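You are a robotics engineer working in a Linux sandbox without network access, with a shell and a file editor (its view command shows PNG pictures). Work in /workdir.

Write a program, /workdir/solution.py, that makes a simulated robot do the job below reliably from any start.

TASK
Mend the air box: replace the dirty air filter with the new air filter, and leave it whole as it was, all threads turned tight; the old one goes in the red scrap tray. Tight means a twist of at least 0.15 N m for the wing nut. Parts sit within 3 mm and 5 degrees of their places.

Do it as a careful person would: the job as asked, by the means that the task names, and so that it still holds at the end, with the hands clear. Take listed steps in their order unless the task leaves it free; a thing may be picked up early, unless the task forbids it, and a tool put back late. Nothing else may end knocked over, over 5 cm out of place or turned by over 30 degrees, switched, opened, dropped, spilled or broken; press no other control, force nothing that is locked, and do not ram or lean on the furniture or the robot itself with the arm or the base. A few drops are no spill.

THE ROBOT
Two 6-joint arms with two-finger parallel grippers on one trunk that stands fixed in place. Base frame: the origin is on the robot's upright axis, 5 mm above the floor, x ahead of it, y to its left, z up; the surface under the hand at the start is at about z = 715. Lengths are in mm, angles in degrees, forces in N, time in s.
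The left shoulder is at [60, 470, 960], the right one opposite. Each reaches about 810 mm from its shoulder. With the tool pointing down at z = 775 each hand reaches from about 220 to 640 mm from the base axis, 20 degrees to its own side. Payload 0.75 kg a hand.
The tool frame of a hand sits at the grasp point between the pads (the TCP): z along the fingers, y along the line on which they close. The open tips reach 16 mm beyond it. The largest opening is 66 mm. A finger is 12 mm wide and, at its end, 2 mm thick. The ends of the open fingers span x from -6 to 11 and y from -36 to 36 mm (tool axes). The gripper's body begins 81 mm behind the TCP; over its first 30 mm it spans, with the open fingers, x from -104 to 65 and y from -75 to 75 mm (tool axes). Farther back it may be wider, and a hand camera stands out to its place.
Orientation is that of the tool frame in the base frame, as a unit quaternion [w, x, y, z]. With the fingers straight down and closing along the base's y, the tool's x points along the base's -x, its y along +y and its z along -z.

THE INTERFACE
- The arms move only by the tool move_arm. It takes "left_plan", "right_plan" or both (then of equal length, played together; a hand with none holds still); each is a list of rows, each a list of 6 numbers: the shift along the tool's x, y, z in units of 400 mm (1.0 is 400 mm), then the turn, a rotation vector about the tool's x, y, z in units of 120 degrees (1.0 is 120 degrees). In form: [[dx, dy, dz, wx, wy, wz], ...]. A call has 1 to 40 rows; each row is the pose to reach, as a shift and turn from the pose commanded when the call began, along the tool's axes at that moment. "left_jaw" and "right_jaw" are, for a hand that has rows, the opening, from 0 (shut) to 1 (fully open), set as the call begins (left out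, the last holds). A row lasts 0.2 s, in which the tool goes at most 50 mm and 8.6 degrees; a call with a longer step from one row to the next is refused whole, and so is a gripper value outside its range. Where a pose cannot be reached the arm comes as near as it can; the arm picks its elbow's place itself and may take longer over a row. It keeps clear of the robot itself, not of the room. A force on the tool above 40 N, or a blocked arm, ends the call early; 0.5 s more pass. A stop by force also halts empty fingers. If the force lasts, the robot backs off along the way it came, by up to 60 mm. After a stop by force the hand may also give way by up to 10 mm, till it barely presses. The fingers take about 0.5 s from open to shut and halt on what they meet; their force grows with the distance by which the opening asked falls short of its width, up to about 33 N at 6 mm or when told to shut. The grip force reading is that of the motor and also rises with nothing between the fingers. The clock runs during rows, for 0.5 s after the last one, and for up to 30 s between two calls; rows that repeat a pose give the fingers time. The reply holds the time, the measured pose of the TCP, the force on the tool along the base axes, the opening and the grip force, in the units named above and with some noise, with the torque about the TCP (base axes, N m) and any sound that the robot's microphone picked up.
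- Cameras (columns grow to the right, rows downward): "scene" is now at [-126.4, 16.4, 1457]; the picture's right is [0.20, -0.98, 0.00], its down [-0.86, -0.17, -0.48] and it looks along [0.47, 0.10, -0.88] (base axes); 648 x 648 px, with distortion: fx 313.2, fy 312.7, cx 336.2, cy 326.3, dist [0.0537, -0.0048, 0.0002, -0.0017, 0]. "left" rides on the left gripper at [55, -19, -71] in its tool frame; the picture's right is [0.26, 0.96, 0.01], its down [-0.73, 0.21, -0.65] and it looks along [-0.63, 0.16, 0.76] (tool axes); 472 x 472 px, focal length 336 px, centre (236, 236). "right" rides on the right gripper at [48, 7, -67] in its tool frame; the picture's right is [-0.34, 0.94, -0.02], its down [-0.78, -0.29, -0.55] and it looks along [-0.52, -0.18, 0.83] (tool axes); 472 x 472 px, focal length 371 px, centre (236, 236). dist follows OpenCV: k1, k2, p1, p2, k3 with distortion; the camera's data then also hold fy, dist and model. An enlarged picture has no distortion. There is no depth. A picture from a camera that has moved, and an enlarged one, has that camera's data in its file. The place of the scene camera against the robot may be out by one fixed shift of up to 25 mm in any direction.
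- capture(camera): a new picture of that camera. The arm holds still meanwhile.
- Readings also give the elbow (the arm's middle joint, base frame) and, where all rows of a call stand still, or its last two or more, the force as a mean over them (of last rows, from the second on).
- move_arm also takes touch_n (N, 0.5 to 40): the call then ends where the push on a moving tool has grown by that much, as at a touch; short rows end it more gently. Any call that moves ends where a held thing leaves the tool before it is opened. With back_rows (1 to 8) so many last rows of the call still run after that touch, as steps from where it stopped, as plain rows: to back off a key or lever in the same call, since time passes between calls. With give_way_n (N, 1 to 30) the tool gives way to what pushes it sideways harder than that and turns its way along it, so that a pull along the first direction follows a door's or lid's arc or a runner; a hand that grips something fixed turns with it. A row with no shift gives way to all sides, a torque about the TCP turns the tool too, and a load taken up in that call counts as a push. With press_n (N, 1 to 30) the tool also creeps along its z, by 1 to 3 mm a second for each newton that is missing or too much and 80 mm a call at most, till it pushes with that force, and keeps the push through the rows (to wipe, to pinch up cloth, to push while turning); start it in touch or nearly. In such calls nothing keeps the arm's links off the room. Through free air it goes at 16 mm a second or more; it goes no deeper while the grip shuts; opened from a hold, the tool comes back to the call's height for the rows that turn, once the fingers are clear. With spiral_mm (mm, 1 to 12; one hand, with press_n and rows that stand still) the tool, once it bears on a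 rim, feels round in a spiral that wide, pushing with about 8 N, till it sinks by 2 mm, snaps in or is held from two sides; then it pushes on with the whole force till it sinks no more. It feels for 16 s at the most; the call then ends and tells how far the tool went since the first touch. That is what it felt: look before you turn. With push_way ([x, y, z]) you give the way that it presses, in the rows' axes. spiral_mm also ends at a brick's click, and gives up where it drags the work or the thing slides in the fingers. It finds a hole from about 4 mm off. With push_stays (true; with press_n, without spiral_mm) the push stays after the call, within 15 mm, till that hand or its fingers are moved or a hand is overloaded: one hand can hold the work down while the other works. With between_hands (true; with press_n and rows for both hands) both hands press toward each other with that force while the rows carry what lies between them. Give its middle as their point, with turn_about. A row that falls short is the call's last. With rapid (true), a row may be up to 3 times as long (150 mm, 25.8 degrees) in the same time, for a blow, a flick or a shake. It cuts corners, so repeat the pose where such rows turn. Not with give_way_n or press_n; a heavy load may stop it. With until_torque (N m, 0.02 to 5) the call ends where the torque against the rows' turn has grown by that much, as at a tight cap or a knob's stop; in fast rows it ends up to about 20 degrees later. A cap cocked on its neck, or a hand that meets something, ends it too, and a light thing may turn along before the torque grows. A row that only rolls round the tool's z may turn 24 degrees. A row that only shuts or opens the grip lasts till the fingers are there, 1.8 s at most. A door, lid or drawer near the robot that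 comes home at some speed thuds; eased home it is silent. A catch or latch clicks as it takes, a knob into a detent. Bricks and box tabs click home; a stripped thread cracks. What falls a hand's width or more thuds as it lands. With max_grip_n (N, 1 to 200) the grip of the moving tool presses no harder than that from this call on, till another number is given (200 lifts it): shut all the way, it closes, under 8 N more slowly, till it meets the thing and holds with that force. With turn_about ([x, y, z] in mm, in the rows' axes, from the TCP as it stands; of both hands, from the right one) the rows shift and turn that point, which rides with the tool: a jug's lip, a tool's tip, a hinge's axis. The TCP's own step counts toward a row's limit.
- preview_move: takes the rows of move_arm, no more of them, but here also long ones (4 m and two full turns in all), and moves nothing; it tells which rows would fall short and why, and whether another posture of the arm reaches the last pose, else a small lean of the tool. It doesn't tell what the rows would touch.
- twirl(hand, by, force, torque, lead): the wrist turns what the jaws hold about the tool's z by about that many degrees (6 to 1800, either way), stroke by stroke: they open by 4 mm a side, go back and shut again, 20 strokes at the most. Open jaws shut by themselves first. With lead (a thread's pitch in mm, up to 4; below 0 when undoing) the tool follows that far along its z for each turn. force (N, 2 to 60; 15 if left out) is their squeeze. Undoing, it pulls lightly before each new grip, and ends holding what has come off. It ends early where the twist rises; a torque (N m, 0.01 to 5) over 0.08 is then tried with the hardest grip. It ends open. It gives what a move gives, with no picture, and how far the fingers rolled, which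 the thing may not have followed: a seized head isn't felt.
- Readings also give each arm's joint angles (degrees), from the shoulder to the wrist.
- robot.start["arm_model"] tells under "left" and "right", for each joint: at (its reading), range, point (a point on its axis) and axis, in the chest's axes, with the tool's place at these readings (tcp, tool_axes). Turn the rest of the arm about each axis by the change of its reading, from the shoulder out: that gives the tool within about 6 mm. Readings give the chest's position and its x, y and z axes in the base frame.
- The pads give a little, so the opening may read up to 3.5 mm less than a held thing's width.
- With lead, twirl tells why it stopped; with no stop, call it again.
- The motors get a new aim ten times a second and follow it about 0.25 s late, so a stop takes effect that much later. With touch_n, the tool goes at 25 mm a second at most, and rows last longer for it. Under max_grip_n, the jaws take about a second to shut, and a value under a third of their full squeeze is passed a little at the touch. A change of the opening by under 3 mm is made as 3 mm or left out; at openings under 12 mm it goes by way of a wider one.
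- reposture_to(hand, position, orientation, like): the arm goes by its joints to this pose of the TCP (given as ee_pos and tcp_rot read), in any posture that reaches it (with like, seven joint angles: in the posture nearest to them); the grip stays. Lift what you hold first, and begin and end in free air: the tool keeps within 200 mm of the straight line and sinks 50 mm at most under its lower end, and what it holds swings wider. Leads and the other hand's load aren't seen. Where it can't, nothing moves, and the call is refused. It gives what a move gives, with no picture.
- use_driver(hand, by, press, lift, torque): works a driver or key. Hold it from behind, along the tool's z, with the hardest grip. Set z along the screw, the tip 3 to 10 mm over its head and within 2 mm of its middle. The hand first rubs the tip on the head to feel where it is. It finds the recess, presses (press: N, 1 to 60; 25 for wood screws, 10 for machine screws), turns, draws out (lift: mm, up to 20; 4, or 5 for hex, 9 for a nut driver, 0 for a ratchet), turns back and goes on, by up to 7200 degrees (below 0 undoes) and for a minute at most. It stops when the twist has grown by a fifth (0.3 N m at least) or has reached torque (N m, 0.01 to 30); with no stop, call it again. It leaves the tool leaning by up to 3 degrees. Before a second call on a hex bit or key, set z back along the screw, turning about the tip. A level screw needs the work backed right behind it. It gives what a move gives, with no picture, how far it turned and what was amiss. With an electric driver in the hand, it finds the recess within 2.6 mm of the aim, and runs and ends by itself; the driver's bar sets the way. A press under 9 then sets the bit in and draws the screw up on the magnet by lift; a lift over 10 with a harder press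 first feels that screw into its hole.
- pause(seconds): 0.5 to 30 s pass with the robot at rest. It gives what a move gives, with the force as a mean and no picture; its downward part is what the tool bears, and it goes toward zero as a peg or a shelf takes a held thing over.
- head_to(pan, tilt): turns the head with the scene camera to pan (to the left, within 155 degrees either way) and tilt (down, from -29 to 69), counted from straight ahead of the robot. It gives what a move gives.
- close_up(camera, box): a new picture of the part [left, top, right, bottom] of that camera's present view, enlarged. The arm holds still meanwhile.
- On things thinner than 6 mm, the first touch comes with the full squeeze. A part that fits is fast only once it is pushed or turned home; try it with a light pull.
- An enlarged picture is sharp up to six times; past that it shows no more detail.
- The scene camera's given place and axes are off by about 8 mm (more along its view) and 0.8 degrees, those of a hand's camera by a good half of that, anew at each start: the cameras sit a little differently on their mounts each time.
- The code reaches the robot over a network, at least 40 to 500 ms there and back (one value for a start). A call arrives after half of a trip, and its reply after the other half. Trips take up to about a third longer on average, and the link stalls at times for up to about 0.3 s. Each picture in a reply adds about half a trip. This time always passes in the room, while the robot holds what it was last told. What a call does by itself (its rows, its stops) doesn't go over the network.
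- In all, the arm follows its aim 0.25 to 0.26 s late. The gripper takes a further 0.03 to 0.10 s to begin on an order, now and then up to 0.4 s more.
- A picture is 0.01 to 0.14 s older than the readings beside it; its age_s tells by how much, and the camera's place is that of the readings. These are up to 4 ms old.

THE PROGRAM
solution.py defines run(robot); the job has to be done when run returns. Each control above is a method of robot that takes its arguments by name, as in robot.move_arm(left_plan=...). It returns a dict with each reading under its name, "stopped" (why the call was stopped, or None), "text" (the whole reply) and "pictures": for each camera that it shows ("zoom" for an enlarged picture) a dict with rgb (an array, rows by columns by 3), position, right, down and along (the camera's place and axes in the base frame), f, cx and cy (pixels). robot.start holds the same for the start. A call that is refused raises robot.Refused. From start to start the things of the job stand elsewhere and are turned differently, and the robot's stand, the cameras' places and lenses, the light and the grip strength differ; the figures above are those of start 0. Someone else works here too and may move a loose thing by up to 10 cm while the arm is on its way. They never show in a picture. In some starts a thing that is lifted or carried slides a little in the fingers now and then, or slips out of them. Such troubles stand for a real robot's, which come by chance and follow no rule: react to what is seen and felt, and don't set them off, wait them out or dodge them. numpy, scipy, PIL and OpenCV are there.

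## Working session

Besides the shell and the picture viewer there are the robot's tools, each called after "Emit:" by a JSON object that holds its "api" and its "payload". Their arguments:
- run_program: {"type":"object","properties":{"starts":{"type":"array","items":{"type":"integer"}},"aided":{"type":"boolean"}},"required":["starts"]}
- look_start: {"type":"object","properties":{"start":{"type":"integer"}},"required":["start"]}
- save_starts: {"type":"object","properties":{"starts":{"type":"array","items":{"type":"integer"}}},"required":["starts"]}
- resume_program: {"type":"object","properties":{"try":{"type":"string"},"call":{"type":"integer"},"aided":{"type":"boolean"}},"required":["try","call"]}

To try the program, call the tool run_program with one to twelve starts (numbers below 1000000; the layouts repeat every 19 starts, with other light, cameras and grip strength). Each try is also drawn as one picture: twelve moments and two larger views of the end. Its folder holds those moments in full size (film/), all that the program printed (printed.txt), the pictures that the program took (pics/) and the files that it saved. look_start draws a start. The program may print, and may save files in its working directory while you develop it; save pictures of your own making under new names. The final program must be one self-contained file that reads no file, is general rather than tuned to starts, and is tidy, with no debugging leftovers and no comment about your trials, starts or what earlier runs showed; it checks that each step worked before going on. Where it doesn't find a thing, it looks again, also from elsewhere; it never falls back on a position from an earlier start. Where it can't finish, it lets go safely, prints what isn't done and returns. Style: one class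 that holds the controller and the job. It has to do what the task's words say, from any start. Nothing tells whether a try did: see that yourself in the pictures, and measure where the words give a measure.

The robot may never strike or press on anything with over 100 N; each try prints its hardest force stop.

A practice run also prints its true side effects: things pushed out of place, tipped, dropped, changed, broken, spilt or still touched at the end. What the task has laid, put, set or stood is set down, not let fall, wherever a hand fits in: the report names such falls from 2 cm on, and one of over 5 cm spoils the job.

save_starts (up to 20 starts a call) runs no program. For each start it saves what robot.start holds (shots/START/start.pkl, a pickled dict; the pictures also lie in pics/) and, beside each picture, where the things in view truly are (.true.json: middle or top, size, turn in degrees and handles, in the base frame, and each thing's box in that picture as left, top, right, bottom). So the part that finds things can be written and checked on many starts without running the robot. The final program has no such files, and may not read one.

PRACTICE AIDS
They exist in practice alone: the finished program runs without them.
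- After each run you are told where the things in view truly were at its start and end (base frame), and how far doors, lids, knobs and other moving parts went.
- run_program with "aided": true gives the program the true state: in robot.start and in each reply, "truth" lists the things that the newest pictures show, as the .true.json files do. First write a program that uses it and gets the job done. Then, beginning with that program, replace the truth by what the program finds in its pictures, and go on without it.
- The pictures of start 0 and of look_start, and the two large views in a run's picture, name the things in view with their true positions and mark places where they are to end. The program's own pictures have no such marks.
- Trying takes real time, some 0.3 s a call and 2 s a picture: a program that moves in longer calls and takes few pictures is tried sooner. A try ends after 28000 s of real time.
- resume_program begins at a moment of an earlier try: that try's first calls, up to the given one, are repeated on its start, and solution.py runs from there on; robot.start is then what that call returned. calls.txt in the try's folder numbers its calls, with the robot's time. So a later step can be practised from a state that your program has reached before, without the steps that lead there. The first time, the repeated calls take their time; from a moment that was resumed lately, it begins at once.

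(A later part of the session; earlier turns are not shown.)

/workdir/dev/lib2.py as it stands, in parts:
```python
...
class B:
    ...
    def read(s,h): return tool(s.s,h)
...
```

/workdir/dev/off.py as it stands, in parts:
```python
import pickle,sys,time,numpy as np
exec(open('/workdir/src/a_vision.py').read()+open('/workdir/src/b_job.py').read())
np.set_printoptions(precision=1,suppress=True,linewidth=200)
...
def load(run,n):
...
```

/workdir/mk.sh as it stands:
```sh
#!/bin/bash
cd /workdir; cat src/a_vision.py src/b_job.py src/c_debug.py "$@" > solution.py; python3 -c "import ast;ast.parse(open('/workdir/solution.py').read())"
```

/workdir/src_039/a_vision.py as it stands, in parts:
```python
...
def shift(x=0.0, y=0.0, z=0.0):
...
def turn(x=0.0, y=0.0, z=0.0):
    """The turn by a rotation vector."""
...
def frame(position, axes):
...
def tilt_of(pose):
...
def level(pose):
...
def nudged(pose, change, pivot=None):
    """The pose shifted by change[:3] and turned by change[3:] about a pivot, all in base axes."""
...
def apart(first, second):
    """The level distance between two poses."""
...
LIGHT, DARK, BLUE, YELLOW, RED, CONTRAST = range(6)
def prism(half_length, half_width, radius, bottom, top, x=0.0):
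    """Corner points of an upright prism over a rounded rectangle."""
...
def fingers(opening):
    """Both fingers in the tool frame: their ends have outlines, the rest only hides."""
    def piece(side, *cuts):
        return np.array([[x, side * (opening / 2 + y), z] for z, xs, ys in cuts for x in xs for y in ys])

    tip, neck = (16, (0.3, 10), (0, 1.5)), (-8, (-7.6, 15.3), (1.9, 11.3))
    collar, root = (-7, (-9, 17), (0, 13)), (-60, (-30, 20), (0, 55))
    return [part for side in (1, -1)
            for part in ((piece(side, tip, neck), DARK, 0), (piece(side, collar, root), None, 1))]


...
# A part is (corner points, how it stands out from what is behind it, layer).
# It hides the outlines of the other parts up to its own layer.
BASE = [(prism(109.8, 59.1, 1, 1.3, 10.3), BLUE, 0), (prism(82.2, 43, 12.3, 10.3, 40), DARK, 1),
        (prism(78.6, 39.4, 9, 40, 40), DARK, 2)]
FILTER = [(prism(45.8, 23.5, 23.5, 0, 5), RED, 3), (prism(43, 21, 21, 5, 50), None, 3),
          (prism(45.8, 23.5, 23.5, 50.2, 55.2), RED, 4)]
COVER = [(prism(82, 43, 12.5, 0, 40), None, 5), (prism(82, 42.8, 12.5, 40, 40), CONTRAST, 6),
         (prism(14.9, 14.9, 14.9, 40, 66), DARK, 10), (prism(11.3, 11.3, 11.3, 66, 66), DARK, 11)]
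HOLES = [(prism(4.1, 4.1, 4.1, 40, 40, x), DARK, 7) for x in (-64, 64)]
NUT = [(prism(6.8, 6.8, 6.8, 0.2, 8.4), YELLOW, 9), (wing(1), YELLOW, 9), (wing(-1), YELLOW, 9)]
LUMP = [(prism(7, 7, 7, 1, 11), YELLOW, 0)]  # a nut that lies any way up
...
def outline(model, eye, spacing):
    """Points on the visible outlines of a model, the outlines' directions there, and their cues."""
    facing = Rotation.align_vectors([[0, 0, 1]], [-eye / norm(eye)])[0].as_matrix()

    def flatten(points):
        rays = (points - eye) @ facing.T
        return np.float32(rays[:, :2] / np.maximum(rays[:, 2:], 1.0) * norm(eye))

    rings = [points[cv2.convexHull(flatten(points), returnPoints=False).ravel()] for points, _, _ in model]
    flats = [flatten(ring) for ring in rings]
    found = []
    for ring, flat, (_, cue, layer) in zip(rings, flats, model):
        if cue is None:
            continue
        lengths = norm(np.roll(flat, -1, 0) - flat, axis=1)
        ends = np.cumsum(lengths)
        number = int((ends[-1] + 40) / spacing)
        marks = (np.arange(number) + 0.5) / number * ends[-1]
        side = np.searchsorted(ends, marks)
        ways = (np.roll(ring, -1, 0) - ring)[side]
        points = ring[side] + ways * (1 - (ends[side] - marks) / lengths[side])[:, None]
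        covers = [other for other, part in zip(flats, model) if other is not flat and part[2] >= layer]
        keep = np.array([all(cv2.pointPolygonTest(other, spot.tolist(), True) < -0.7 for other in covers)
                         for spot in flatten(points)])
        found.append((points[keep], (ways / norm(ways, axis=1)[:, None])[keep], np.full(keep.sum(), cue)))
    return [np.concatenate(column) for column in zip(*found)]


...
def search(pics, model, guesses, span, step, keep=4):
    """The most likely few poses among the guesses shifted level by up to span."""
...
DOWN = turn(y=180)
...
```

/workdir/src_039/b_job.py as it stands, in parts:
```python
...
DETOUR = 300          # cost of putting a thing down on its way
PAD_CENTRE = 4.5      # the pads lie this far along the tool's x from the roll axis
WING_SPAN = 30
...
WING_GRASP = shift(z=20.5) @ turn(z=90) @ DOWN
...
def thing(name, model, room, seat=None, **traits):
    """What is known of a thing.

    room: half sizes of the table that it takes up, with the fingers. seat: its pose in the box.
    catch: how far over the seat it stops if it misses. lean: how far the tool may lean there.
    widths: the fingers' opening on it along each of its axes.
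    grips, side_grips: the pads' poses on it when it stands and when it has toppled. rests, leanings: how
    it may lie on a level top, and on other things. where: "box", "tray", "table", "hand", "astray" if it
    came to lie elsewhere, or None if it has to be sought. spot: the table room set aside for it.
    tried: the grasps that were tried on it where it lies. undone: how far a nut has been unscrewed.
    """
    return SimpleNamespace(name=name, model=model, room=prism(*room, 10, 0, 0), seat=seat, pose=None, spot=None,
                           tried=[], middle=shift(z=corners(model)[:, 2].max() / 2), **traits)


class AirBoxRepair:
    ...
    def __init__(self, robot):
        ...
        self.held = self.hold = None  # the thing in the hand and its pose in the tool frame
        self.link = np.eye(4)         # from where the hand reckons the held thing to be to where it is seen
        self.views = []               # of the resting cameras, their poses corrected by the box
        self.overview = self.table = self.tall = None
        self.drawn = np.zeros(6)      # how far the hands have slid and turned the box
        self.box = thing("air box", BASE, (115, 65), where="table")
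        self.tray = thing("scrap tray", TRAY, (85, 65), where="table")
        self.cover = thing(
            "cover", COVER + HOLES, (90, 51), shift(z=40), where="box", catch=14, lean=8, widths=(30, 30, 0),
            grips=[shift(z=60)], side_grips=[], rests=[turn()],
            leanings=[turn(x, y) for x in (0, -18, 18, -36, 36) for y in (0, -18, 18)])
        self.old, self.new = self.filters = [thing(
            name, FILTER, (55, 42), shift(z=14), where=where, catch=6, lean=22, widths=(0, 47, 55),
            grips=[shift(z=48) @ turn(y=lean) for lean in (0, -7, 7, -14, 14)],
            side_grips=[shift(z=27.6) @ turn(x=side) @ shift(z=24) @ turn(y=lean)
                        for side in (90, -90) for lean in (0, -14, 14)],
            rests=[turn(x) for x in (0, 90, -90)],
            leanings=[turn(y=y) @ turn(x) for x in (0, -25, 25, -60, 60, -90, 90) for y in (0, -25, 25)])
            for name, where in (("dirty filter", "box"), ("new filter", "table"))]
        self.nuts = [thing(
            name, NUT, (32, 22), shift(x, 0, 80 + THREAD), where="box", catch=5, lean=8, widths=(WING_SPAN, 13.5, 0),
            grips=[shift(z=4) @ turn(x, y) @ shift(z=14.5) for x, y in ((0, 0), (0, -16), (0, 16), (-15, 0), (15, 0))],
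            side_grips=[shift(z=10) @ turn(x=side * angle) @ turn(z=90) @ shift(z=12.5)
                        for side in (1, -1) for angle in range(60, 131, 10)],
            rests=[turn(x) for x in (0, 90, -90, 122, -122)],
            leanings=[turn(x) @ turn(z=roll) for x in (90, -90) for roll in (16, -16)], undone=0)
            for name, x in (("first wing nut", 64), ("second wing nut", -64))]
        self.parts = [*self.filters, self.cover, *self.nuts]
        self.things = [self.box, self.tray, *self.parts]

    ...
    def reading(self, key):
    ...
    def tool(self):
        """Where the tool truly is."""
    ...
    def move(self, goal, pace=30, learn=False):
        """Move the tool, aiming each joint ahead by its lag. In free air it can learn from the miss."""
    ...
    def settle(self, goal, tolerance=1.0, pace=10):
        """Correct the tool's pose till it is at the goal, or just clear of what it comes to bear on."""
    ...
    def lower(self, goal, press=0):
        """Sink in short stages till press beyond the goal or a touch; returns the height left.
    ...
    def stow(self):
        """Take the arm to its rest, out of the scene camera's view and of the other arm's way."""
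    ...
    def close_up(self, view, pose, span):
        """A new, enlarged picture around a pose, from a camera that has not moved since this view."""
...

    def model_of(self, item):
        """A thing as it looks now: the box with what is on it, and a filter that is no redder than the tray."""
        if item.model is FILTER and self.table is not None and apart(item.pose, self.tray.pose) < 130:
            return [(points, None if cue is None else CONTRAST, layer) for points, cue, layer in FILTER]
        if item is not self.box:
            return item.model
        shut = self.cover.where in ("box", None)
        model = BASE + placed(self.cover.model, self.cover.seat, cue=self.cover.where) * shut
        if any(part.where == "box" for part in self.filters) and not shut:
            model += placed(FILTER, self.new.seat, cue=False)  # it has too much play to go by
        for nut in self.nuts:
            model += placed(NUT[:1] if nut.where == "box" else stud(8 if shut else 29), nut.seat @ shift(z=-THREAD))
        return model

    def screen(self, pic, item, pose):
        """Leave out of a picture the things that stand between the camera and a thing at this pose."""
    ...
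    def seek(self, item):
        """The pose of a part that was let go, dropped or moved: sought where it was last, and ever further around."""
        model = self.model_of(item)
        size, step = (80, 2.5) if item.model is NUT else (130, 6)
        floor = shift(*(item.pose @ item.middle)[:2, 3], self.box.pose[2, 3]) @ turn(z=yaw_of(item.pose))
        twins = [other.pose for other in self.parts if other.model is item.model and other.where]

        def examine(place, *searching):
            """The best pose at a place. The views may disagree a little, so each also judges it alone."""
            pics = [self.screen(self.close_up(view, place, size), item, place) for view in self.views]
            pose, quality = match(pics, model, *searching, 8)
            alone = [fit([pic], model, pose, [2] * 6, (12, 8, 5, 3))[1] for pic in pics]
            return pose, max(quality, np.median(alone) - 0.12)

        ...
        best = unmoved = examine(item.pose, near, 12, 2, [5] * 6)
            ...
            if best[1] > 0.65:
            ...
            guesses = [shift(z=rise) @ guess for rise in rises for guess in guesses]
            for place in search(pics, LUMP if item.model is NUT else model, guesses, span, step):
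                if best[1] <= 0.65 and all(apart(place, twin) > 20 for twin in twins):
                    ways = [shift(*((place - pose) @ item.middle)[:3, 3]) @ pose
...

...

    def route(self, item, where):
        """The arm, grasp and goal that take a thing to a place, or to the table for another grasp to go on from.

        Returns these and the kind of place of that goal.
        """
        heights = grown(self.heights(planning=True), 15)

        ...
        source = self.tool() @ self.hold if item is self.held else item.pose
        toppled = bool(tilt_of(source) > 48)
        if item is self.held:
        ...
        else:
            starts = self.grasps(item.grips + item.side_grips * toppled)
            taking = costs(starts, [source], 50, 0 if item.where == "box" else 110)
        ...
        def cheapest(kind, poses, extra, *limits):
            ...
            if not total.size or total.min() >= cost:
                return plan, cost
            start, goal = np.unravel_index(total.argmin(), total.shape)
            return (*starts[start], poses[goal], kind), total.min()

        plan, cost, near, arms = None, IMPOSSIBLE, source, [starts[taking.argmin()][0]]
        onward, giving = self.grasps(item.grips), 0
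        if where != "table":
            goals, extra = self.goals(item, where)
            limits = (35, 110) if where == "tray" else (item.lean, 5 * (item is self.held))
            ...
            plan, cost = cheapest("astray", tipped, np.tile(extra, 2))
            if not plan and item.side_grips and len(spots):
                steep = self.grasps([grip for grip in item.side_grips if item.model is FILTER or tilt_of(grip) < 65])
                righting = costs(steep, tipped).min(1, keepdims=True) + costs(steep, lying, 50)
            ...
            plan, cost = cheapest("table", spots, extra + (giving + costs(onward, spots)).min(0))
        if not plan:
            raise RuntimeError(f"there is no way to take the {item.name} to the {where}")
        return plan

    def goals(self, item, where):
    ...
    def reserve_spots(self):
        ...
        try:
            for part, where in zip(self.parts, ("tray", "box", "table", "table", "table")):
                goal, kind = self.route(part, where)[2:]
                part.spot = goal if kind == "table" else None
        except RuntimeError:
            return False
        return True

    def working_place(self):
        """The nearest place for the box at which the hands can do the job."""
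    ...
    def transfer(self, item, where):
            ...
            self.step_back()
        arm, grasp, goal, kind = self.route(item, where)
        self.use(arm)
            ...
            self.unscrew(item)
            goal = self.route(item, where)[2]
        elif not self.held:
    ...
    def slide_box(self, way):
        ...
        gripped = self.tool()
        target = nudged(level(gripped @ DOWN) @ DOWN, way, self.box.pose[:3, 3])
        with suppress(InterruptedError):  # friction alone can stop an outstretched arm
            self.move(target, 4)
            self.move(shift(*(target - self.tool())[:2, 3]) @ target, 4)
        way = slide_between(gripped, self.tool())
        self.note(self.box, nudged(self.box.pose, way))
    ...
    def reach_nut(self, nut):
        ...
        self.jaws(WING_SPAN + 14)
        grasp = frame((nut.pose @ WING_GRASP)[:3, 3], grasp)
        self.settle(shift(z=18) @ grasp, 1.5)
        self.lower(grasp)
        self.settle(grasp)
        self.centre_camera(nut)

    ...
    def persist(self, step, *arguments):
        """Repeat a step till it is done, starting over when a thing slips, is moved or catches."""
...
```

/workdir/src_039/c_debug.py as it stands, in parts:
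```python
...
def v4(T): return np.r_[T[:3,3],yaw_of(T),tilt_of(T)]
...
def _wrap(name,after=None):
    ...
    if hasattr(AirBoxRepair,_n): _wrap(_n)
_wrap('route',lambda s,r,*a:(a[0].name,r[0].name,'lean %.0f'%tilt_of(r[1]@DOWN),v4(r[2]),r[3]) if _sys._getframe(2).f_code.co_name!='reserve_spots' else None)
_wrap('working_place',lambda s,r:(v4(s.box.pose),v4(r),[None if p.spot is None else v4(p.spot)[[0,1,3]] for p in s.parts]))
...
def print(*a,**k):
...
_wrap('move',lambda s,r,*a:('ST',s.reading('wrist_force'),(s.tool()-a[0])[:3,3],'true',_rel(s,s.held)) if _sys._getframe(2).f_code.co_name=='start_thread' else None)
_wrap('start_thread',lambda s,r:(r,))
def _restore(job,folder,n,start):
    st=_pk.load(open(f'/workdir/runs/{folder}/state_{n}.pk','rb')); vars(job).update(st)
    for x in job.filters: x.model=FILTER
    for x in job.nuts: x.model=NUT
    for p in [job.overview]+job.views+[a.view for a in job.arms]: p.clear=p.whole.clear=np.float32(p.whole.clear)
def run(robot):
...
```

View /tmp/m.png

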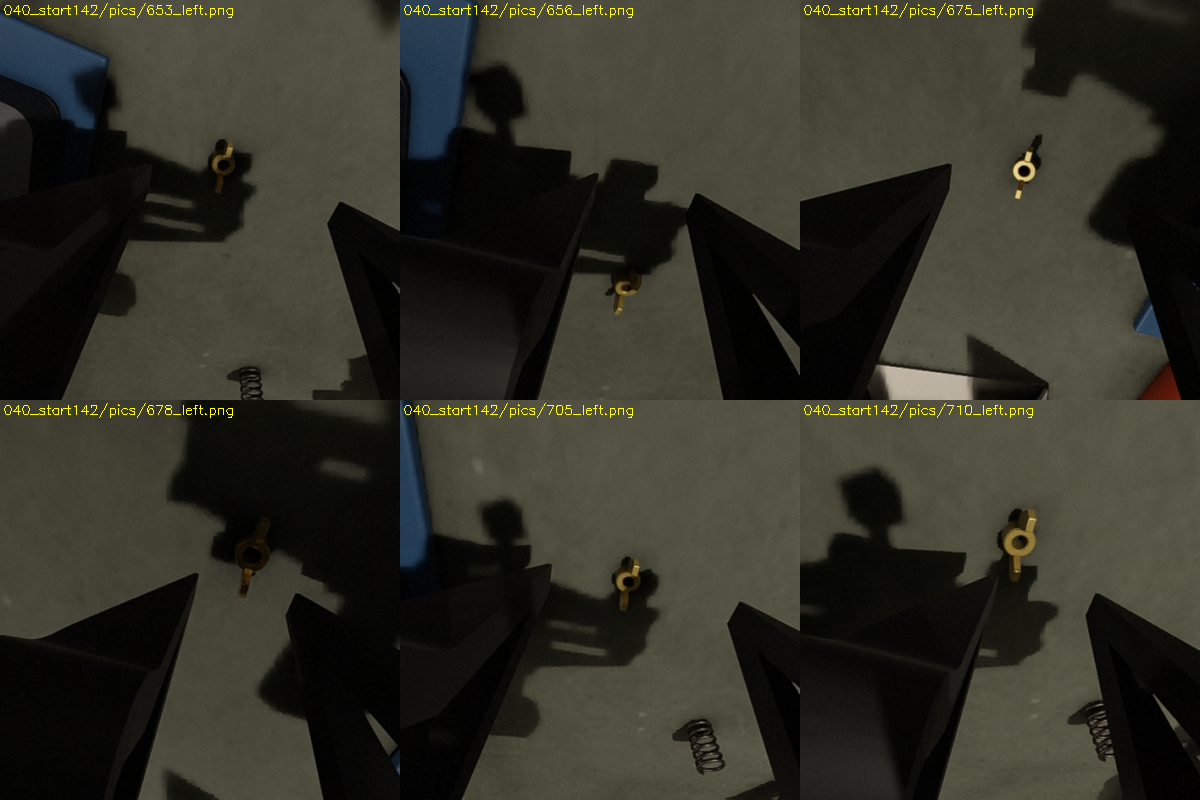

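```bash
cd /workdir && python3 - <<'E'
import re
a=open('src/a_vision.py').read(); b=open('src/b_job.py').read()
def rep(s,x,y,n=1):
    assert s.count(x)==n,(x,s.count(x)); return s.replace(x,y)
a=rep(a,"HOLES = [","TOPPLED_COVER = [(COVER[0][0], CONTRAST, 5)] + COVER[1:]\nHOLES = [")
b=rep(b,"PAD_CENTRE = 4.5 ","TOPPLED = 48          # the tilt from which a thing counts as lying on its side\nPAD_CENTRE = 4.5 ")
b=rep(b,'''    grips, side_grips: the pads' poses on it when it stands and when it has toppled. rests, leanings: how
    it may lie on a level top, and on other things. where: "box", "tray", "table", "hand", "astray" if it
    came to lie elsewhere, or None if it has to be sought. spot: the table room set aside for it.
    tried: the grasps that were tried on it where it lies. undone: how far a nut has been unscrewed.
''','''    grips: the pads' poses on it. spare_grips: more of them, for when it has toppled or is hard to reach.
    rests, leanings: how it may lie on a level top, and on other things. spot: the table room set aside for it.
    where: "box", "tray", "table", "hand", "astray" if it came to lie elsewhere, or None if it has to be sought.
    tried: the grasps that were tried on it where it lies. undone: how far a nut has been unscrewed.
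''')
b=rep(b,'''            grips=[shift(z=60)], side_grips=[], rests=[turn()],
''','''            grips=[shift(z=60)],
            spare_grips=[shift(z=56) @ turn(x=side * angle) @ turn(z=90) @ shift(z=6)
                         for side in (1, -1) for angle in (45, 60, 72)],
            rests=[turn(x) for x in (0, 90, -90)],
''')
b=rep(b,'''            side_grips=[shift(z=27.6) @ turn(x=side) @ shift(z=24) @ turn(y=lean)
                        for side in (90, -90) for lean in (0, -14, 14)],
''','''            spare_grips=[shift(z=48) @ turn(y=lean) for lean in (-20, 20)]
            + [shift(z=27.6) @ turn(x=side) @ shift(z=24) @ turn(y=lean) for side in (90, -90) for lean in (0, -14, 14)],
''')
b=rep(b,'''            side_grips=[shift(z=10) @ turn(x=side * angle) @ turn(z=90) @ shift(z=12.5)
                        for side''','''            spare_grips=[shift(z=10) @ turn(x=side * angle) @ turn(z=90) @ shift(z=12.5)
                         for side''')
b=rep(b,'''    def model_of(self, item):
        """A thing as it looks now: the box with what is on it, and a filter that is no redder than the tray."""
        if item.model is FILTER and self.table is not None and apart(item.pose, self.tray.pose) < 130:
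            return [(points, None if cue is None else CONTRAST, layer) for points, cue, layer in FILTER]
''','''    def model_of(self, item, pose=None):
        """A thing as it looks at its pose: the box with what is on it, a filter that is no redder than the tray."""
        pose = item.pose if pose is None else pose
        if item.model is FILTER and self.table is not None and apart(pose, self.tray.pose) < 130:
            return [(points, None if cue is None else CONTRAST, layer) for points, cue, layer in FILTER]
        if item is self.cover and tilt_of(pose) > TOPPLED:
            return TOPPLED_COVER
''')
b=rep(b,'''        model = self.model_of(item)
        size, step = (80''','''        size, step = (80''')
b=rep(b,'''            pics = [self.screen(self.close_up(view, place, size), item, place) for view in self.views]
''','''            model = self.model_of(item, place)
            pics = [self.screen(self.close_up(view, place, size), item, place) for view in self.views]
''')
b=rep(b,'''            for place in search(pics, LUMP if item.model is NUT else model, guesses, span, step):
''','''            shape = LUMP if item.model is NUT else self.model_of(item, guesses[-1])
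            for place in search(pics, shape, guesses, span, step):
''')
b=rep(b,'''    def route(self, item, where):
        """The arm, grasp and goal that take a thing to a place, or to the table for another grasp to go on from.

        Returns these and the kind of place of that goal.
''','''    def route(self, item, where, spare=False):
        """The arm, grasp and goal that take a thing to a place, or to the table for another grasp to go on from.

        Returns these and the kind of place of that goal, or None.
''')
b=rep(b,"bool(tilt_of(source) > 48)","bool(tilt_of(source) > TOPPLED)")
b=rep(b,"item.grips + item.side_grips * toppled)","item.grips + item.spare_grips * (spare or toppled))")
b=rep(b,"if not plan and item.side_grips and len(spots):","if not plan and len(spots):")
b=rep(b,"for grip in item.side_grips if","for grip in item.spare_grips if")
b=rep(b,'''        if not plan:
            raise RuntimeError(f"there is no way to take the {item.name} to the {where}")
        return plan
''','''        return plan

    def any_route(self, item, where):
        plan = self.route(item, where) or self.route(item, where, spare=True)
        if not plan:
            raise RuntimeError(f"there is no way to take the {item.name} to the {where}")
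        return plan
''')
b=rep(b,'''        try:
            for part, where in zip(self.parts, ("tray", "box", "table", "table", "table")):
                goal, kind = self.route(part, where)[2:]
                part.spot = goal if kind == "table" else None
        except RuntimeError:
            return False
        return True
''','''        for part, where in zip(self.parts, ("tray", "box", "table", "table", "table")):
            plan = self.route(part, where)
            if not plan:
                return False
            goal, kind = plan[2:]
            part.spot = goal if kind == "table" else None
        return True
''')
b=rep(b,"arm, grasp, goal, kind = self.route(item, where)","arm, grasp, goal, kind = self.any_route(item, where)")
b=rep(b,"goal = self.route(item, where)[2]","goal = self.any_route(item, where)[2]")
b=rep(b,'''        target = nudged(level(gripped @ DOWN) @ DOWN, way, self.box.pose[:3, 3])
        with suppress(InterruptedError):  # friction alone can stop an outstretched arm
            self.move(target, 4)
            self.move(shift(*(target - self.tool())[:2, 3]) @ target, 4)
''','''        target, lead = nudged(level(gripped @ DOWN) @ DOWN, way, self.box.pose[:3, 3]), np.zeros(2)
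        with suppress(InterruptedError):  # friction alone can stop an outstretched arm
            for _ in range(8):  # the soft arm has to aim well beyond the target for the box to follow
                self.move(shift(*lead) @ target, 4)
                lead += (target - self.tool())[:2, 3]
                if apart(target, self.tool()) < 4 or norm(lead) > 60:
                    break
''')
b=rep(b,'''        grasp = frame((nut.pose @ WING_GRASP)[:3, 3], grasp)
        self.settle(shift(z=18) @ grasp, 1.5)
        self.lower(grasp)
        self.settle(grasp)
''','''        hover = shift(z=6) @ frame((nut.pose @ WING_GRASP)[:3, 3], grasp)  # the hand sinks a little as it rolls
        self.settle(shift(z=12) @ hover, 1.5)
        self.lower(hover)
        self.settle(hover)
''')
open('src/a_vision.py','w').write(a); open('src/b_job.py','w').write(b)
d=open('src/c_debug.py').read()
d=rep(d,"if _sys._getframe(2).f_code.co_name!='reserve_spots' else None)","if r and _sys._getframe(2).f_code.co_name!='reserve_spots' else None)")
d=rep(d,"_wrap('start_thread'","_wrap('move',lambda s,r,*a:('SL',s.reading('wrist_force'),s.reading('ft_torque'),v4(s.tool()@DOWN),(s.tool()-a[0])[:3,3]) if 'slide_box' in [_sys._getframe(k).f_code.co_name for k in (2,)] else None)\n_wrap('start_thread'")
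open('src/c_debug.py','w').write(d)
E
awk 'length>120{print FILENAME": "FNR}' src/a_vision.py src/b_job.py; grep -n side_grips src/*; ls runs/041_start150/*.pk | tr '\n' ' '; . dev/L.sh; L 041_start150 312 335 120; sed -n 300,335p runs/040_start150/calls.txt | tr '\n' ';'; ls dev; ls /tmp/*.py | tr '\n' ' '
```

```text
src/b_job.py: 66
runs/041_start150/rec.pk runs/041_start150/state_0.pk runs/041_start150/state_165.pk runs/041_start150/state_179.pk runs/041_start150/state_298.pk runs/041_start150/state_312.pk runs/041_start150/state_329.pk runs/041_start150/state_343.pk runs/041_start150/state_370.pk runs/041_start150/state_389.pk runs/041_start150/state_39.pk runs/041_start150/state_402.pk runs/041_start150/state_426.pk runs/041_start150/state_470.pk runs/041_start150/state_524.pk runs/041_start150/state_537.pk runs/041_start150/state_558.pk runs/041_start150/state_603.pk runs/041_start150/state_617.pk runs/041_start150/state_642.pk runs/041_start150/state_680.pk runs/041_start150/state_785.pk runs/041_start150/state_798.pk runs/041_start150/state_821.pk runs/041_start150/state_850.pk runs/041_start150/state_954.pk runs/041_start150/state_968.pk runs/041_start150/trace.pk [312]   #51 sight_secondnu l q 0.91 [301.4 79.9 713.8 -76.1 0.3] chg [0.8 0.8 -2 0.1 -0.3 -0.9] 
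[312] persist cover table left t 420.6
[312] transfer cover table left t 420.6
[312]   route cover left lean 0 [560 210 714.9 90 0] table
[312] close_in cover 66 left t 420.6
[316]   #52 sight_cover l q 0.92 [413.3 190.4 754.5 86.6 0.4] chg [-0.9 -0.1 -0.4 0.1 -0.3 0] 
[318]   #53 sight_cover l q 0.90 [412.9 190.6 754.5 86.9 0.1] chg [0.4 0.5 0 0 0.1 0.3] 
[329] set_down cover table left t 447.9
[332]   #54 sight_hold_cover l q 0.87 [4.9 -0.3 59.1 0 179.9] chg [0 -0.3 -0.6 0.1 0 0] 
[332]   sight_hold True [4.9 -0.2 -0.9] tilt [0.1 0]
300 411.3 s move_arm;301 412.3 s move_arm;302 414.3 s move_arm;303 414.4 s capture;304 415.7 s move_arm;305 418.5 s move_arm;306 422.3 s move_arm;307 422.4 s capture;308 424.9 s move_arm;309 425.0 s capture;310 426.6 s move_arm;311 428.0 s move_arm;312 429.4 s move_arm;313 430.8 s move_arm;314 432.2 s move_arm;315 433.6 s move_arm;316 435.2 s move_arm;317 436.4 s move_arm;318 437.9 s move_arm;319 439.9 s move_arm;320 443.4 s move_arm;321 445.9 s move_arm;322 446.7 s move_arm;323 447.7 s move_arm;324 449.7 s move_arm;325 453.5 s move_arm;326 455.7 s reposture_to;327 457.3 s move_arm;328 457.4 s capture;329 457.5 s close_up;330 458.5 s close_up;331 459.5 s close_up;332 460.5 s close_up;333 461.3 s close_up;334 462.2 s close_up;335 463.0 s close_up;L.sh
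bias.py
cal.py
cal2.py
deck.py
ed.py
g1.py
lib0.py
lib1.py
lib2.py
m1.png
m2.png
mg.py
mont.py
ni.py
ob.py
off.py
off2.py
plan.py
r1.py
r2.py
r3.py
r4.py
r5.py
reg.py
rn.py
rp.py
sk.py
st.py
stopoff.py
t1.py
t10.py
t11.py
t12.py
t13.py
t14.py
t2.py
t3.py
t4.py
t5.py
t6.py
t7.py
t8.py
t9.py
tr.py
vis0.py
vt.py
wn.py
wn2.py
wn3.py
wn4.py
wn5.py
yc.py
/tmp/a.py /tmp/e.py /tmp/final.py /tmp/o.py /tmp/t.py /tmp/x.py /tmp/x2.py 
```

```bash
cd /workdir && python3 - <<'E'
b=open('src/b_job.py').read()
x='''            spare_grips=[shift(z=48) @ turn(y=lean) for lean in (-20, 20)]
            + [shift(z=27.6) @ turn(x=side) @ shift(z=24) @ turn(y=lean) for side in (90, -90) for lean in (0, -14, 14)],
'''
y='''            spare_grips=[shift(z=48) @ turn(y=-20), shift(z=48) @ turn(y=20),
                         *(shift(z=27.6) @ turn(x=side) @ shift(z=24) @ turn(y=lean)
                           for side in (90, -90) for lean in (0, -14, 14))],
'''
assert x in b; open('src/b_job.py','w').write(b.replace(x,y))
d=open('src/c_debug.py').read()
x="""    st=_pk.load(open(f'/workdir/runs/{folder}/state_{n}.pk','rb')); vars(job).update(st)
"""
y="""    st=_pk.load(open(f'/workdir/runs/{folder}/state_{n}.pk','rb'))
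    for a,b in zip(job.things,st['things']): vars(b).update({k:v for k,v in vars(a).items() if k not in ('pose','where','spot','tried','undone')})
    vars(job).update(st)
"""
assert x in d; open('src/c_debug.py','w').write(d.replace(x,y))
E
cat > /tmp/x.py <<'E'
def _main(job):
    _restore(job,'041_start150',329,150)
    job.held=None; job.cover.where=None; job.cover.pose=shift(560,210,850)@turn(z=90)
    for arm in job.arms[::-1]:
        job.arm=arm; arm.out=False; arm.view=None; job.stow()
    job.views=job.views[:1]
    job.persist(job.transfer,job.cover,'table')
    job.stow()
E
./mk.sh /tmp/x.py
```

```text
(no output)
```

Emit:
{"api": "resume_program", "payload": {"try": "040_start150", "call": 327, "aided": true}}

```text
start 150: the program ran to its end; ended at 529 s after 60 calls; force stops 0; side effects: none; picture: runs/045_start150/film.png
truly, at the start (base frame, mm): black air box middle [415.0, 191.0, 758.0], turned -93.0 degrees; new air filter middle [462.0, -64.0, 741.0], turned -128.0 degrees; grey air box cover middle [415.0, 191.0, 786.0], turned -93.0 degrees; wing nut middle [419.0, 255.0, 801.0], turned -93.0 degrees; wing nut middle [412.0, 127.0, 801.0], turned -93.0 degrees; scrap top [316.0, 448.0, 717.0], turned -77.0 degrees; valve spring middle [583.0, 30.0, 732.0], turned -32.0 degrees; red scrap tray middle [316.0, 448.0, 730.0], turned -77.0 degrees; air box leaflet middle [530.0, 609.0, 846.0], turned -78.0 degrees; T-handle scraper middle [770.0, 467.0, 907.0], turned -179.0 degrees; cream-handled pick middle [775.0, 441.0, 906.0], turned -2.0 degrees; cylinder head middle [779.0, 602.0, 953.0], turned -86.0 degrees
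truly, at the end (base frame, mm): black air box middle [415.0, 191.0, 758.0], turned -93.0 degrees; new air filter middle [462.0, -64.0, 741.0], turned -128.0 degrees; grey air box cover middle [677.0, 222.0, 747.0], turned -93.0 degrees; wing nut middle [297.0, 284.0, 721.0], turned 119.0 degrees; wing nut middle [312.0, 82.0, 721.0], turned 90.0 degrees; dirty air filter middle [414.0, 191.0, 755.0], turned -94.0 degrees; scrap top [316.0, 448.0, 717.0], turned -77.0 degrees; red scrap tray middle [316.0, 448.0, 730.0], turned -77.0 degrees; air box leaflet middle [530.0, 609.0, 846.0], turned -78.0 degrees; yellow cloth middle [465.0, -365.0, 730.0], its own corners [[396.0, -318.0, 714.0], [453.0, -398.0, 714.0], [572.0, -425.0, 714.0], [568.0, -312.0, 723.0]], 24% lying open
CRASH
```

```bash
cd /workdir && cut -c1-150 runs/045_start150/log.txt | tail -42; grep -o "('grey air box cover[^)]*)" runs/045_start150/log.txt
```

```text
[6] persist cover table left t 461.9
[6] find cover left t 461.9
[7]   #0 registered_ s q 0.68 [419.5 193.5 704.3 86.1 1.3] chg [5.3 3 -10.6 -0.2 -1.3 -0.5] 
[8]   #1 registered_ s q 0.85 [414.2 191.9 711.7 86.4 0.1] chg [-5.2 -1.7 7.3 0.2 1.3 0.3] 
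[9]   #2 registered_ l q 0.85 [426.8 154.9 720.3 85.2 5.5] chg [14.8 -36.1 5.4 -4.4 -3.3 -1.1] 
[10]   #3 registered_ l q 0.71 [418.3 180.8 700.6 86.1 0.6] chg [-1.1 2.7 2.6 1 1.3 0.4] 
[11]   #4 registered_ r q 0.74 [438.4 204.2 714.6 83.5 2.9] chg [26.4 13.2 -0.3 1.2 2.6 -2.9] 
[12]   #5 registered_ r q 0.68 [415.6 206.3 706 84.9 3.8] chg [0.1 1.1 -0.3 -0.2 0.2 0] 
[15]   #6 examine_cover slr q 0.19 [559.9 201.4 843.8 88.1 3.2] chg [-0.1 -8.6 -6.2 1.4 2.9 -1.9] 
[21]   #7 examine_cover slr q 0.21 [671 192.5 756.2 91.4 88] chg [0 0.5 -1.7 4.5 2.1 1.5] 
[24]   #8 examine_cover slr q 0.19 [668.7 175.7 757.6 89.5 88.5] chg [-2.3 1.7 -0.3 2.5 1.5 -0.4] 
[27]   #9 examine_cover slr q 0.20 [672 210.7 756.8 90.5 87.9] chg [1 0.7 -1.1 3.9 2.1 0.5] 
[30]   #10 examine_cover slr q 0.18 [713.1 191.3 755.9 89.8 89.8] chg [15 -2.1 -2 3.5 0.9 -24.2] 
[36]   #11 examine_cover slr q 0.30 [583.2 188.1 820.6 106 41.4] chg [2.2 -7.4 -4.1 34.3 -2.9 44.9] 
[39]   #12 examine_cover slr q 0.33 [601.9 168.7 803.4 94.2 40.8] chg [-46.8 -30.5 -5.3 -22.7 72.7 4.3] 
[42]   #13 examine_cover slr q 0.32 [596.4 188.3 809 92.4 41.4] chg [-2.3 1.3 0.3 -11.8 1.8 -15.1] 
[45]   #14 examine_cover slr q 0.35 [600.5 159.4 804 100.4 41] chg [1.6 -18.1 -4.7 29.3 -2.6 39.8] 
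[51]   #15 examine_cover slr q 0.18 [387.3 150 713.1 91.9 0.5] chg [1.3 0 -1.8 0.5 -0.2 1.9] 
[54]   #16 examine_cover slr q 0.32 [398.1 161.9 728.7 87.8 23.7] chg [-20.2 -19 -29.2 -3.3 66.5 -11] 
[57]   #17 examine_cover slr q 0.28 [405.7 143.4 732.1 74.6 41.5] chg [-12.5 -13.5 -25.8 -15.6 52.9 -33.6] 
[60]   #18 examine_cover slr q 0.22 [804.1 204.6 758.4 89.5 92.7] chg [1.1 0.6 0.5 3.1 -2.7 -0.6] 
[60] !! find RuntimeError('cannot find the cover') 
      TRUTH [('black air box', [415.0, 191.0, 758.0], -93.0, 0), ('new air filter', [462.0, -64.0, 741.0], -128.0, 0), ('grey air box cover', [677.0, 
[60] Traceback (most recent call last):
  File "solution.py", line 1810, in run
    try: _main(job)
  File "solution.py", line 1820, in _main
    job.persist(job.transfer,job.cover,'table')
  File "solution.py", line 1643, in persist
    self.find(item)
  File "solution.py", line 1046, in find
    self.note(item, self.seek(item))
  File "solution.py", line 1032, in seek
    raise RuntimeError(f"cannot find the {item.name}")
RuntimeError: cannot find the cover

[60] END real 135 cpu 65 mem 296
('grey air box cover', [677.0, 222.0, 747.0], -93.0, 138)
```

```bash
cd /workdir && python3 - <<'E'
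import cv2,glob,numpy as np
a=cv2.imread(glob.glob('runs/045_start150/009_*jpg')[0]); b=np.hstack([cv2.imread(glob.glob(f'runs/045_start150/00{k}_*jpg')[0]) for k in (1,3,5)])
cv2.imwrite('/tmp/m.png',cv2.resize(np.vstack([a,b]),None,fx=.8,fy=.8,interpolation=cv2.INTER_AREA))
E
```

```text
(no output)
```

View /tmp/m.png

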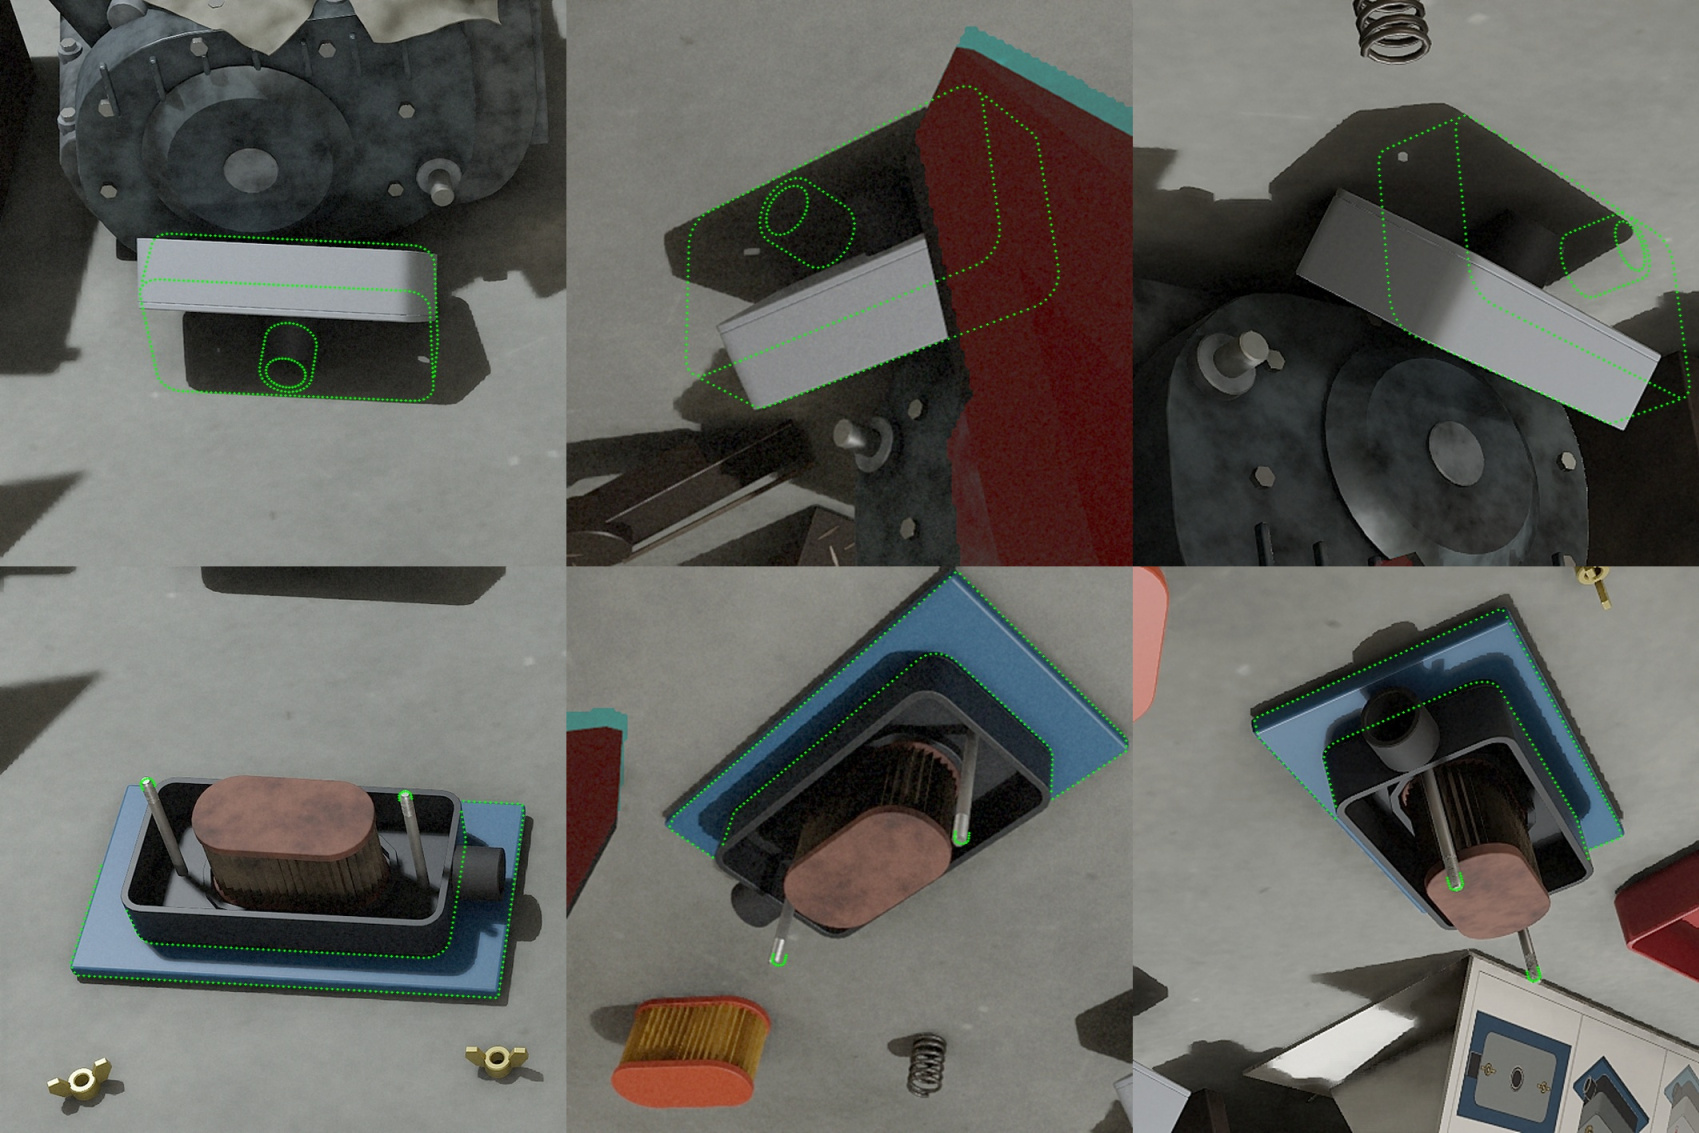

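```bash
cd /workdir; cat > solution.py <<'E'
def run(robot):
    r=robot.start
    print([r.get('left_'+k) for k in ('ee_pos','tcp_rot','wrist_force','opening')], r.get('stopped'))
    print('   ', [l for l in r['text'].split('\n') if l and not l.startswith(('time','left','right','chest','head pan','taken'))])
    for cam in ('left','scene'):
        r=robot.capture(camera=cam)
        print([(t['centre'],t['yaw'],t['tilt']) for t in r.get('truth',[]) if 'cover' in t['name']])
E
```

```text
(no output)
```

Emit:
{"api": "resume_program", "payload": {"try": "040_start150", "call": 321, "aided": true}}

```text
start 150: the program ran to its end; ended at 446 s after 2 calls; force stops 0; side effects: none; picture: runs/046_start150/film.png
truly, at the start (base frame, mm): black air box middle [415.0, 191.0, 758.0], turned -93.0 degrees; new air filter middle [462.0, -64.0, 741.0], turned -128.0 degrees; grey air box cover middle [415.0, 191.0, 786.0], turned -93.0 degrees; wing nut middle [419.0, 255.0, 801.0], turned -93.0 degrees; wing nut middle [412.0, 127.0, 801.0], turned -93.0 degrees; scrap top [316.0, 448.0, 717.0], turned -77.0 degrees; valve spring middle [583.0, 30.0, 732.0], turned -32.0 degrees; red scrap tray middle [316.0, 448.0, 730.0], turned -77.0 degrees; air box leaflet middle [530.0, 609.0, 846.0], turned -78.0 degrees; T-handle scraper middle [770.0, 467.0, 907.0], turned -179.0 degrees; cream-handled pick middle [775.0, 441.0, 906.0], turned -2.0 degrees; cylinder head middle [779.0, 602.0, 953.0], turned -86.0 degrees
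truly, at the end (base frame, mm): black air box middle [415.0, 191.0, 758.0], turned -93.0 degrees; new air filter middle [462.0, -64.0, 741.0], turned -128.0 degrees; grey air box cover middle [677.0, 222.0, 747.0], turned -93.0 degrees; wing nut middle [297.0, 284.0, 721.0], turned 119.0 degrees; wing nut middle [312.0, 82.0, 721.0], turned 90.0 degrees; dirty air filter middle [414.0, 191.0, 755.0], turned -94.0 degrees; scrap top [316.0, 448.0, 717.0], turned -77.0 degrees; valve spring middle [583.0, 30.0, 732.0], turned -32.0 degrees; narrow oily rag middle [802.0, 245.0, 894.0], its own corners [[730.0, 218.0, 880.0], [814.0, 169.0, 888.0], [870.0, 267.0, 914.0], [784.0, 316.0, 908.0]], 76% lying open; small rag middle [805.0, 144.0, 891.0], its own corners [[739.0, 160.0, 883.0], [776.0, 93.0, 870.0], [871.0, 127.0, 902.0], [836.0, 200.0, 894.0]], 79% lying open; T-handle scraper middle [770.0, 467.0, 907.0], turned -179.0 degrees; cream-handled pick middle [775.0, 441.0, 906.0], turned -2.0 degrees; red scrap tray middle [316.0, 448.0, 730.0], turned -77.0 degrees; engine crankcase middle [880.0, 252.0, 872.0], turned -78.0 degrees; yellow cloth middle [465.0, -365.0, 730.0], its own corners [[396.0, -318.0, 714.0], [453.0, -398.0, 714.0], [572.0, -425.0, 714.0], [568.0, -312.0, 723.0]], 24% lying open; large oily rag middle [921.0, 235.0, 923.0], its own corners [[868.0, 129.0, 890.0], [981.0, 135.0, 889.0], [1019.0, 360.0, 920.0], [818.0, 265.0, 899.0]], 29% lying open
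[[514.1, 201.8, 902.2], [0.01, 0.708, 0.705, -0.027], [10.2, -6.5, 2.5], 0.0] stopped in row 7 (left hand): the held thing left the tool; the commanded pose is now the measured one
    ['stopped in row 7 (left hand): the held thing left the tool; the commanded pose is now the measured one']
[([674.0, 221.0, 748.0], -94.0, 141)]
[([676.0, 222.0, 747.0], -93.0, 138)]
```

Emit:
{"api": "resume_program", "payload": {"try": "040_start150", "call": 320, "aided": true}}

```text
start 150: the program ran to its end; ended at 444 s after 2 calls; force stops 0; side effects: ab cover is still touched; picture: runs/047_start150/film.png
truly, at the start (base frame, mm): black air box middle [415.0, 191.0, 758.0], turned -93.0 degrees; new air filter middle [462.0, -64.0, 741.0], turned -128.0 degrees; grey air box cover middle [415.0, 191.0, 786.0], turned -93.0 degrees; wing nut middle [419.0, 255.0, 801.0], turned -93.0 degrees; wing nut middle [412.0, 127.0, 801.0], turned -93.0 degrees; scrap top [316.0, 448.0, 717.0], turned -77.0 degrees; valve spring middle [583.0, 30.0, 732.0], turned -32.0 degrees; red scrap tray middle [316.0, 448.0, 730.0], turned -77.0 degrees; air box leaflet middle [530.0, 609.0, 846.0], turned -78.0 degrees; T-handle scraper middle [770.0, 467.0, 907.0], turned -179.0 degrees; cream-handled pick middle [775.0, 441.0, 906.0], turned -2.0 degrees; cylinder head middle [779.0, 602.0, 953.0], turned -86.0 degrees
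truly, at the end (base frame, mm): black air box middle [415.0, 191.0, 758.0], turned -93.0 degrees; new air filter middle [462.0, -64.0, 741.0], turned -128.0 degrees; grey air box cover middle [414.0, 194.0, 868.0], turned -85.0 degrees; wing nut middle [297.0, 284.0, 721.0], turned 119.0 degrees; wing nut middle [312.0, 82.0, 721.0], turned 90.0 degrees; dirty air filter middle [415.0, 191.0, 755.0], turned -93.0 degrees; scrap top [316.0, 448.0, 717.0], turned -77.0 degrees; valve spring middle [583.0, 30.0, 732.0], turned -32.0 degrees; red scrap tray middle [316.0, 448.0, 730.0], turned -77.0 degrees; narrow oily rag middle [802.0, 245.0, 894.0], its own corners [[730.0, 218.0, 880.0], [814.0, 169.0, 888.0], [870.0, 267.0, 914.0], [784.0, 316.0, 908.0]], 76% lying open; small rag middle [805.0, 144.0, 891.0], its own corners [[739.0, 160.0, 883.0], [776.0, 93.0, 870.0], [871.0, 127.0, 902.0], [836.0, 200.0, 894.0]], 79% lying open; T-handle scraper middle [770.0, 467.0, 907.0], turned -179.0 degrees; yellow cloth middle [465.0, -365.0, 730.0], its own corners [[396.0, -318.0, 714.0], [453.0, -398.0, 714.0], [572.0, -425.0, 714.0], [568.0, -312.0, 723.0]], 24% lying open; cream-handled pick middle [775.0, 441.0, 906.0], turned -2.0 degrees; air box leaflet middle [530.0, 609.0, 846.0], turned -78.0 degrees
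[[411.7, 187.7, 902.4], [0.009, 0.725, 0.688, -0.026], [-0.2, -0.6, -8.5], 29.2] None
    []
[([414.0, 194.0, 868.0], -85.0, 1)]
[([414.0, 194.0, 868.0], -85.0, 1)]
```

```bash
cd /workdir && python3 - <<'E'
a=open('src/a_vision.py').read(); b=open('src/b_job.py').read()
def rep(s,x,y,n=1):
    assert s.count(x)==n,(x,s.count(x)); return s.replace(x,y)
a=rep(a,"TOPPLED_COVER = [(COVER[0][0], CONTRAST, 5)] + COVER[1:]","TOPPLED_COVER = [(prism(82, 43, 12.5, 0, 0), CONTRAST, 4), (COVER[0][0], CONTRAST, 5), *COVER[1:]]")
a=rep(a,"(piece(side, collar, root), None, 1)","(piece(side, collar, root), None, 0)")
a=rep(a,"FILTER = [(prism(45.8, 23.5, 23.5, 0, 5), RED, 3)","FILTER = [(prism(45.8, 23.5, 23.5, 0, 5), RED, 2)")
a=rep(a,"# It hides the outlines of the other parts up to its own layer.","# Seen from above, it hides the outlines of the other parts up to its own layer; from below, down to it.")
a=rep(a,"if other is not flat and part[2] >= layer]","if other is not flat and (part[2] - layer) * eye[2] >= 0]")
b=rep(b,'''            spare_grips=[shift(z=56) @ turn(x=side * angle) @ turn(z=90) @ shift(z=6)
                         for side in (1, -1) for angle in (45, 60, 72)],
            rests=[turn(x) for x in (0, 90, -90)],
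''','''            spare_grips=[shift(0, -40 * side, 20) @ turn(x=side * angle) @ turn(y=lean) @ shift(z=5)
                         for side in (1, -1) for angle in (90, 102) for lean in (0, -16, 16)],
            rests=[turn(x) for x in (0, 90, -90, 138, -138)],
''')
b=rep(b,"widths=(30, 30, 0)","widths=(30, 30, 40)")
open('src/a_vision.py','w').write(a); open('src/b_job.py','w').write(b)
E
grep -n "steep = " src/b_job.py; cat > /tmp/x.py <<'E'
def _main(job):
    _restore(job,'041_start150',329,150)
    job.held=None; job.cover.where=None; job.cover.pose=shift(514,202,842)@turn(z=90)
    for arm in job.arms[::-1]:
        job.arm=arm; arm.out=False; arm.view=None; job.stow()
    job.views=job.views[:1]
    job.persist(job.transfer,job.cover,'table')
    job.stow()
E
./mk.sh /tmp/x.py
```

```text
732:                steep = self.grasps([grip for grip in item.spare_grips if item.model is FILTER or tilt_of(grip) < 65])
```

Emit:
{"api": "resume_program", "payload": {"try": "040_start150", "call": 327, "aided": true}}

```text
start 150: the program ran to its end; ended at 508 s after 42 calls; force stops 0; side effects: none; picture: runs/048_start150/film.png
truly, at the start (base frame, mm): black air box middle [415.0, 191.0, 758.0], turned -93.0 degrees; new air filter middle [462.0, -64.0, 741.0], turned -128.0 degrees; grey air box cover middle [415.0, 191.0, 786.0], turned -93.0 degrees; wing nut middle [419.0, 255.0, 801.0], turned -93.0 degrees; wing nut middle [412.0, 127.0, 801.0], turned -93.0 degrees; scrap top [316.0, 448.0, 717.0], turned -77.0 degrees; valve spring middle [583.0, 30.0, 732.0], turned -32.0 degrees; red scrap tray middle [316.0, 448.0, 730.0], turned -77.0 degrees; air box leaflet middle [530.0, 609.0, 846.0], turned -78.0 degrees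; T-handle scraper middle [770.0, 467.0, 907.0], turned -179.0 degrees; cream-handled pick middle [775.0, 441.0, 906.0], turned -2.0 degrees; cylinder head middle [779.0, 602.0, 953.0], turned -86.0 degrees
truly, at the end (base frame, mm): black air box middle [415.0, 191.0, 758.0], turned -93.0 degrees; new air filter middle [462.0, -64.0, 741.0], turned -128.0 degrees; grey air box cover middle [677.0, 222.0, 747.0], turned -93.0 degrees; wing nut middle [297.0, 284.0, 721.0], turned 119.0 degrees; wing nut middle [312.0, 82.0, 721.0], turned 90.0 degrees; dirty air filter middle [414.0, 191.0, 755.0], turned -94.0 degrees; scrap top [316.0, 448.0, 717.0], turned -77.0 degrees; red scrap tray middle [316.0, 448.0, 730.0], turned -77.0 degrees; air box leaflet middle [530.0, 609.0, 846.0], turned -78.0 degrees; yellow cloth middle [465.0, -365.0, 730.0], its own corners [[396.0, -318.0, 714.0], [453.0, -398.0, 714.0], [572.0, -425.0, 714.0], [568.0, -312.0, 723.0]], 24% lying open
CRASH
```

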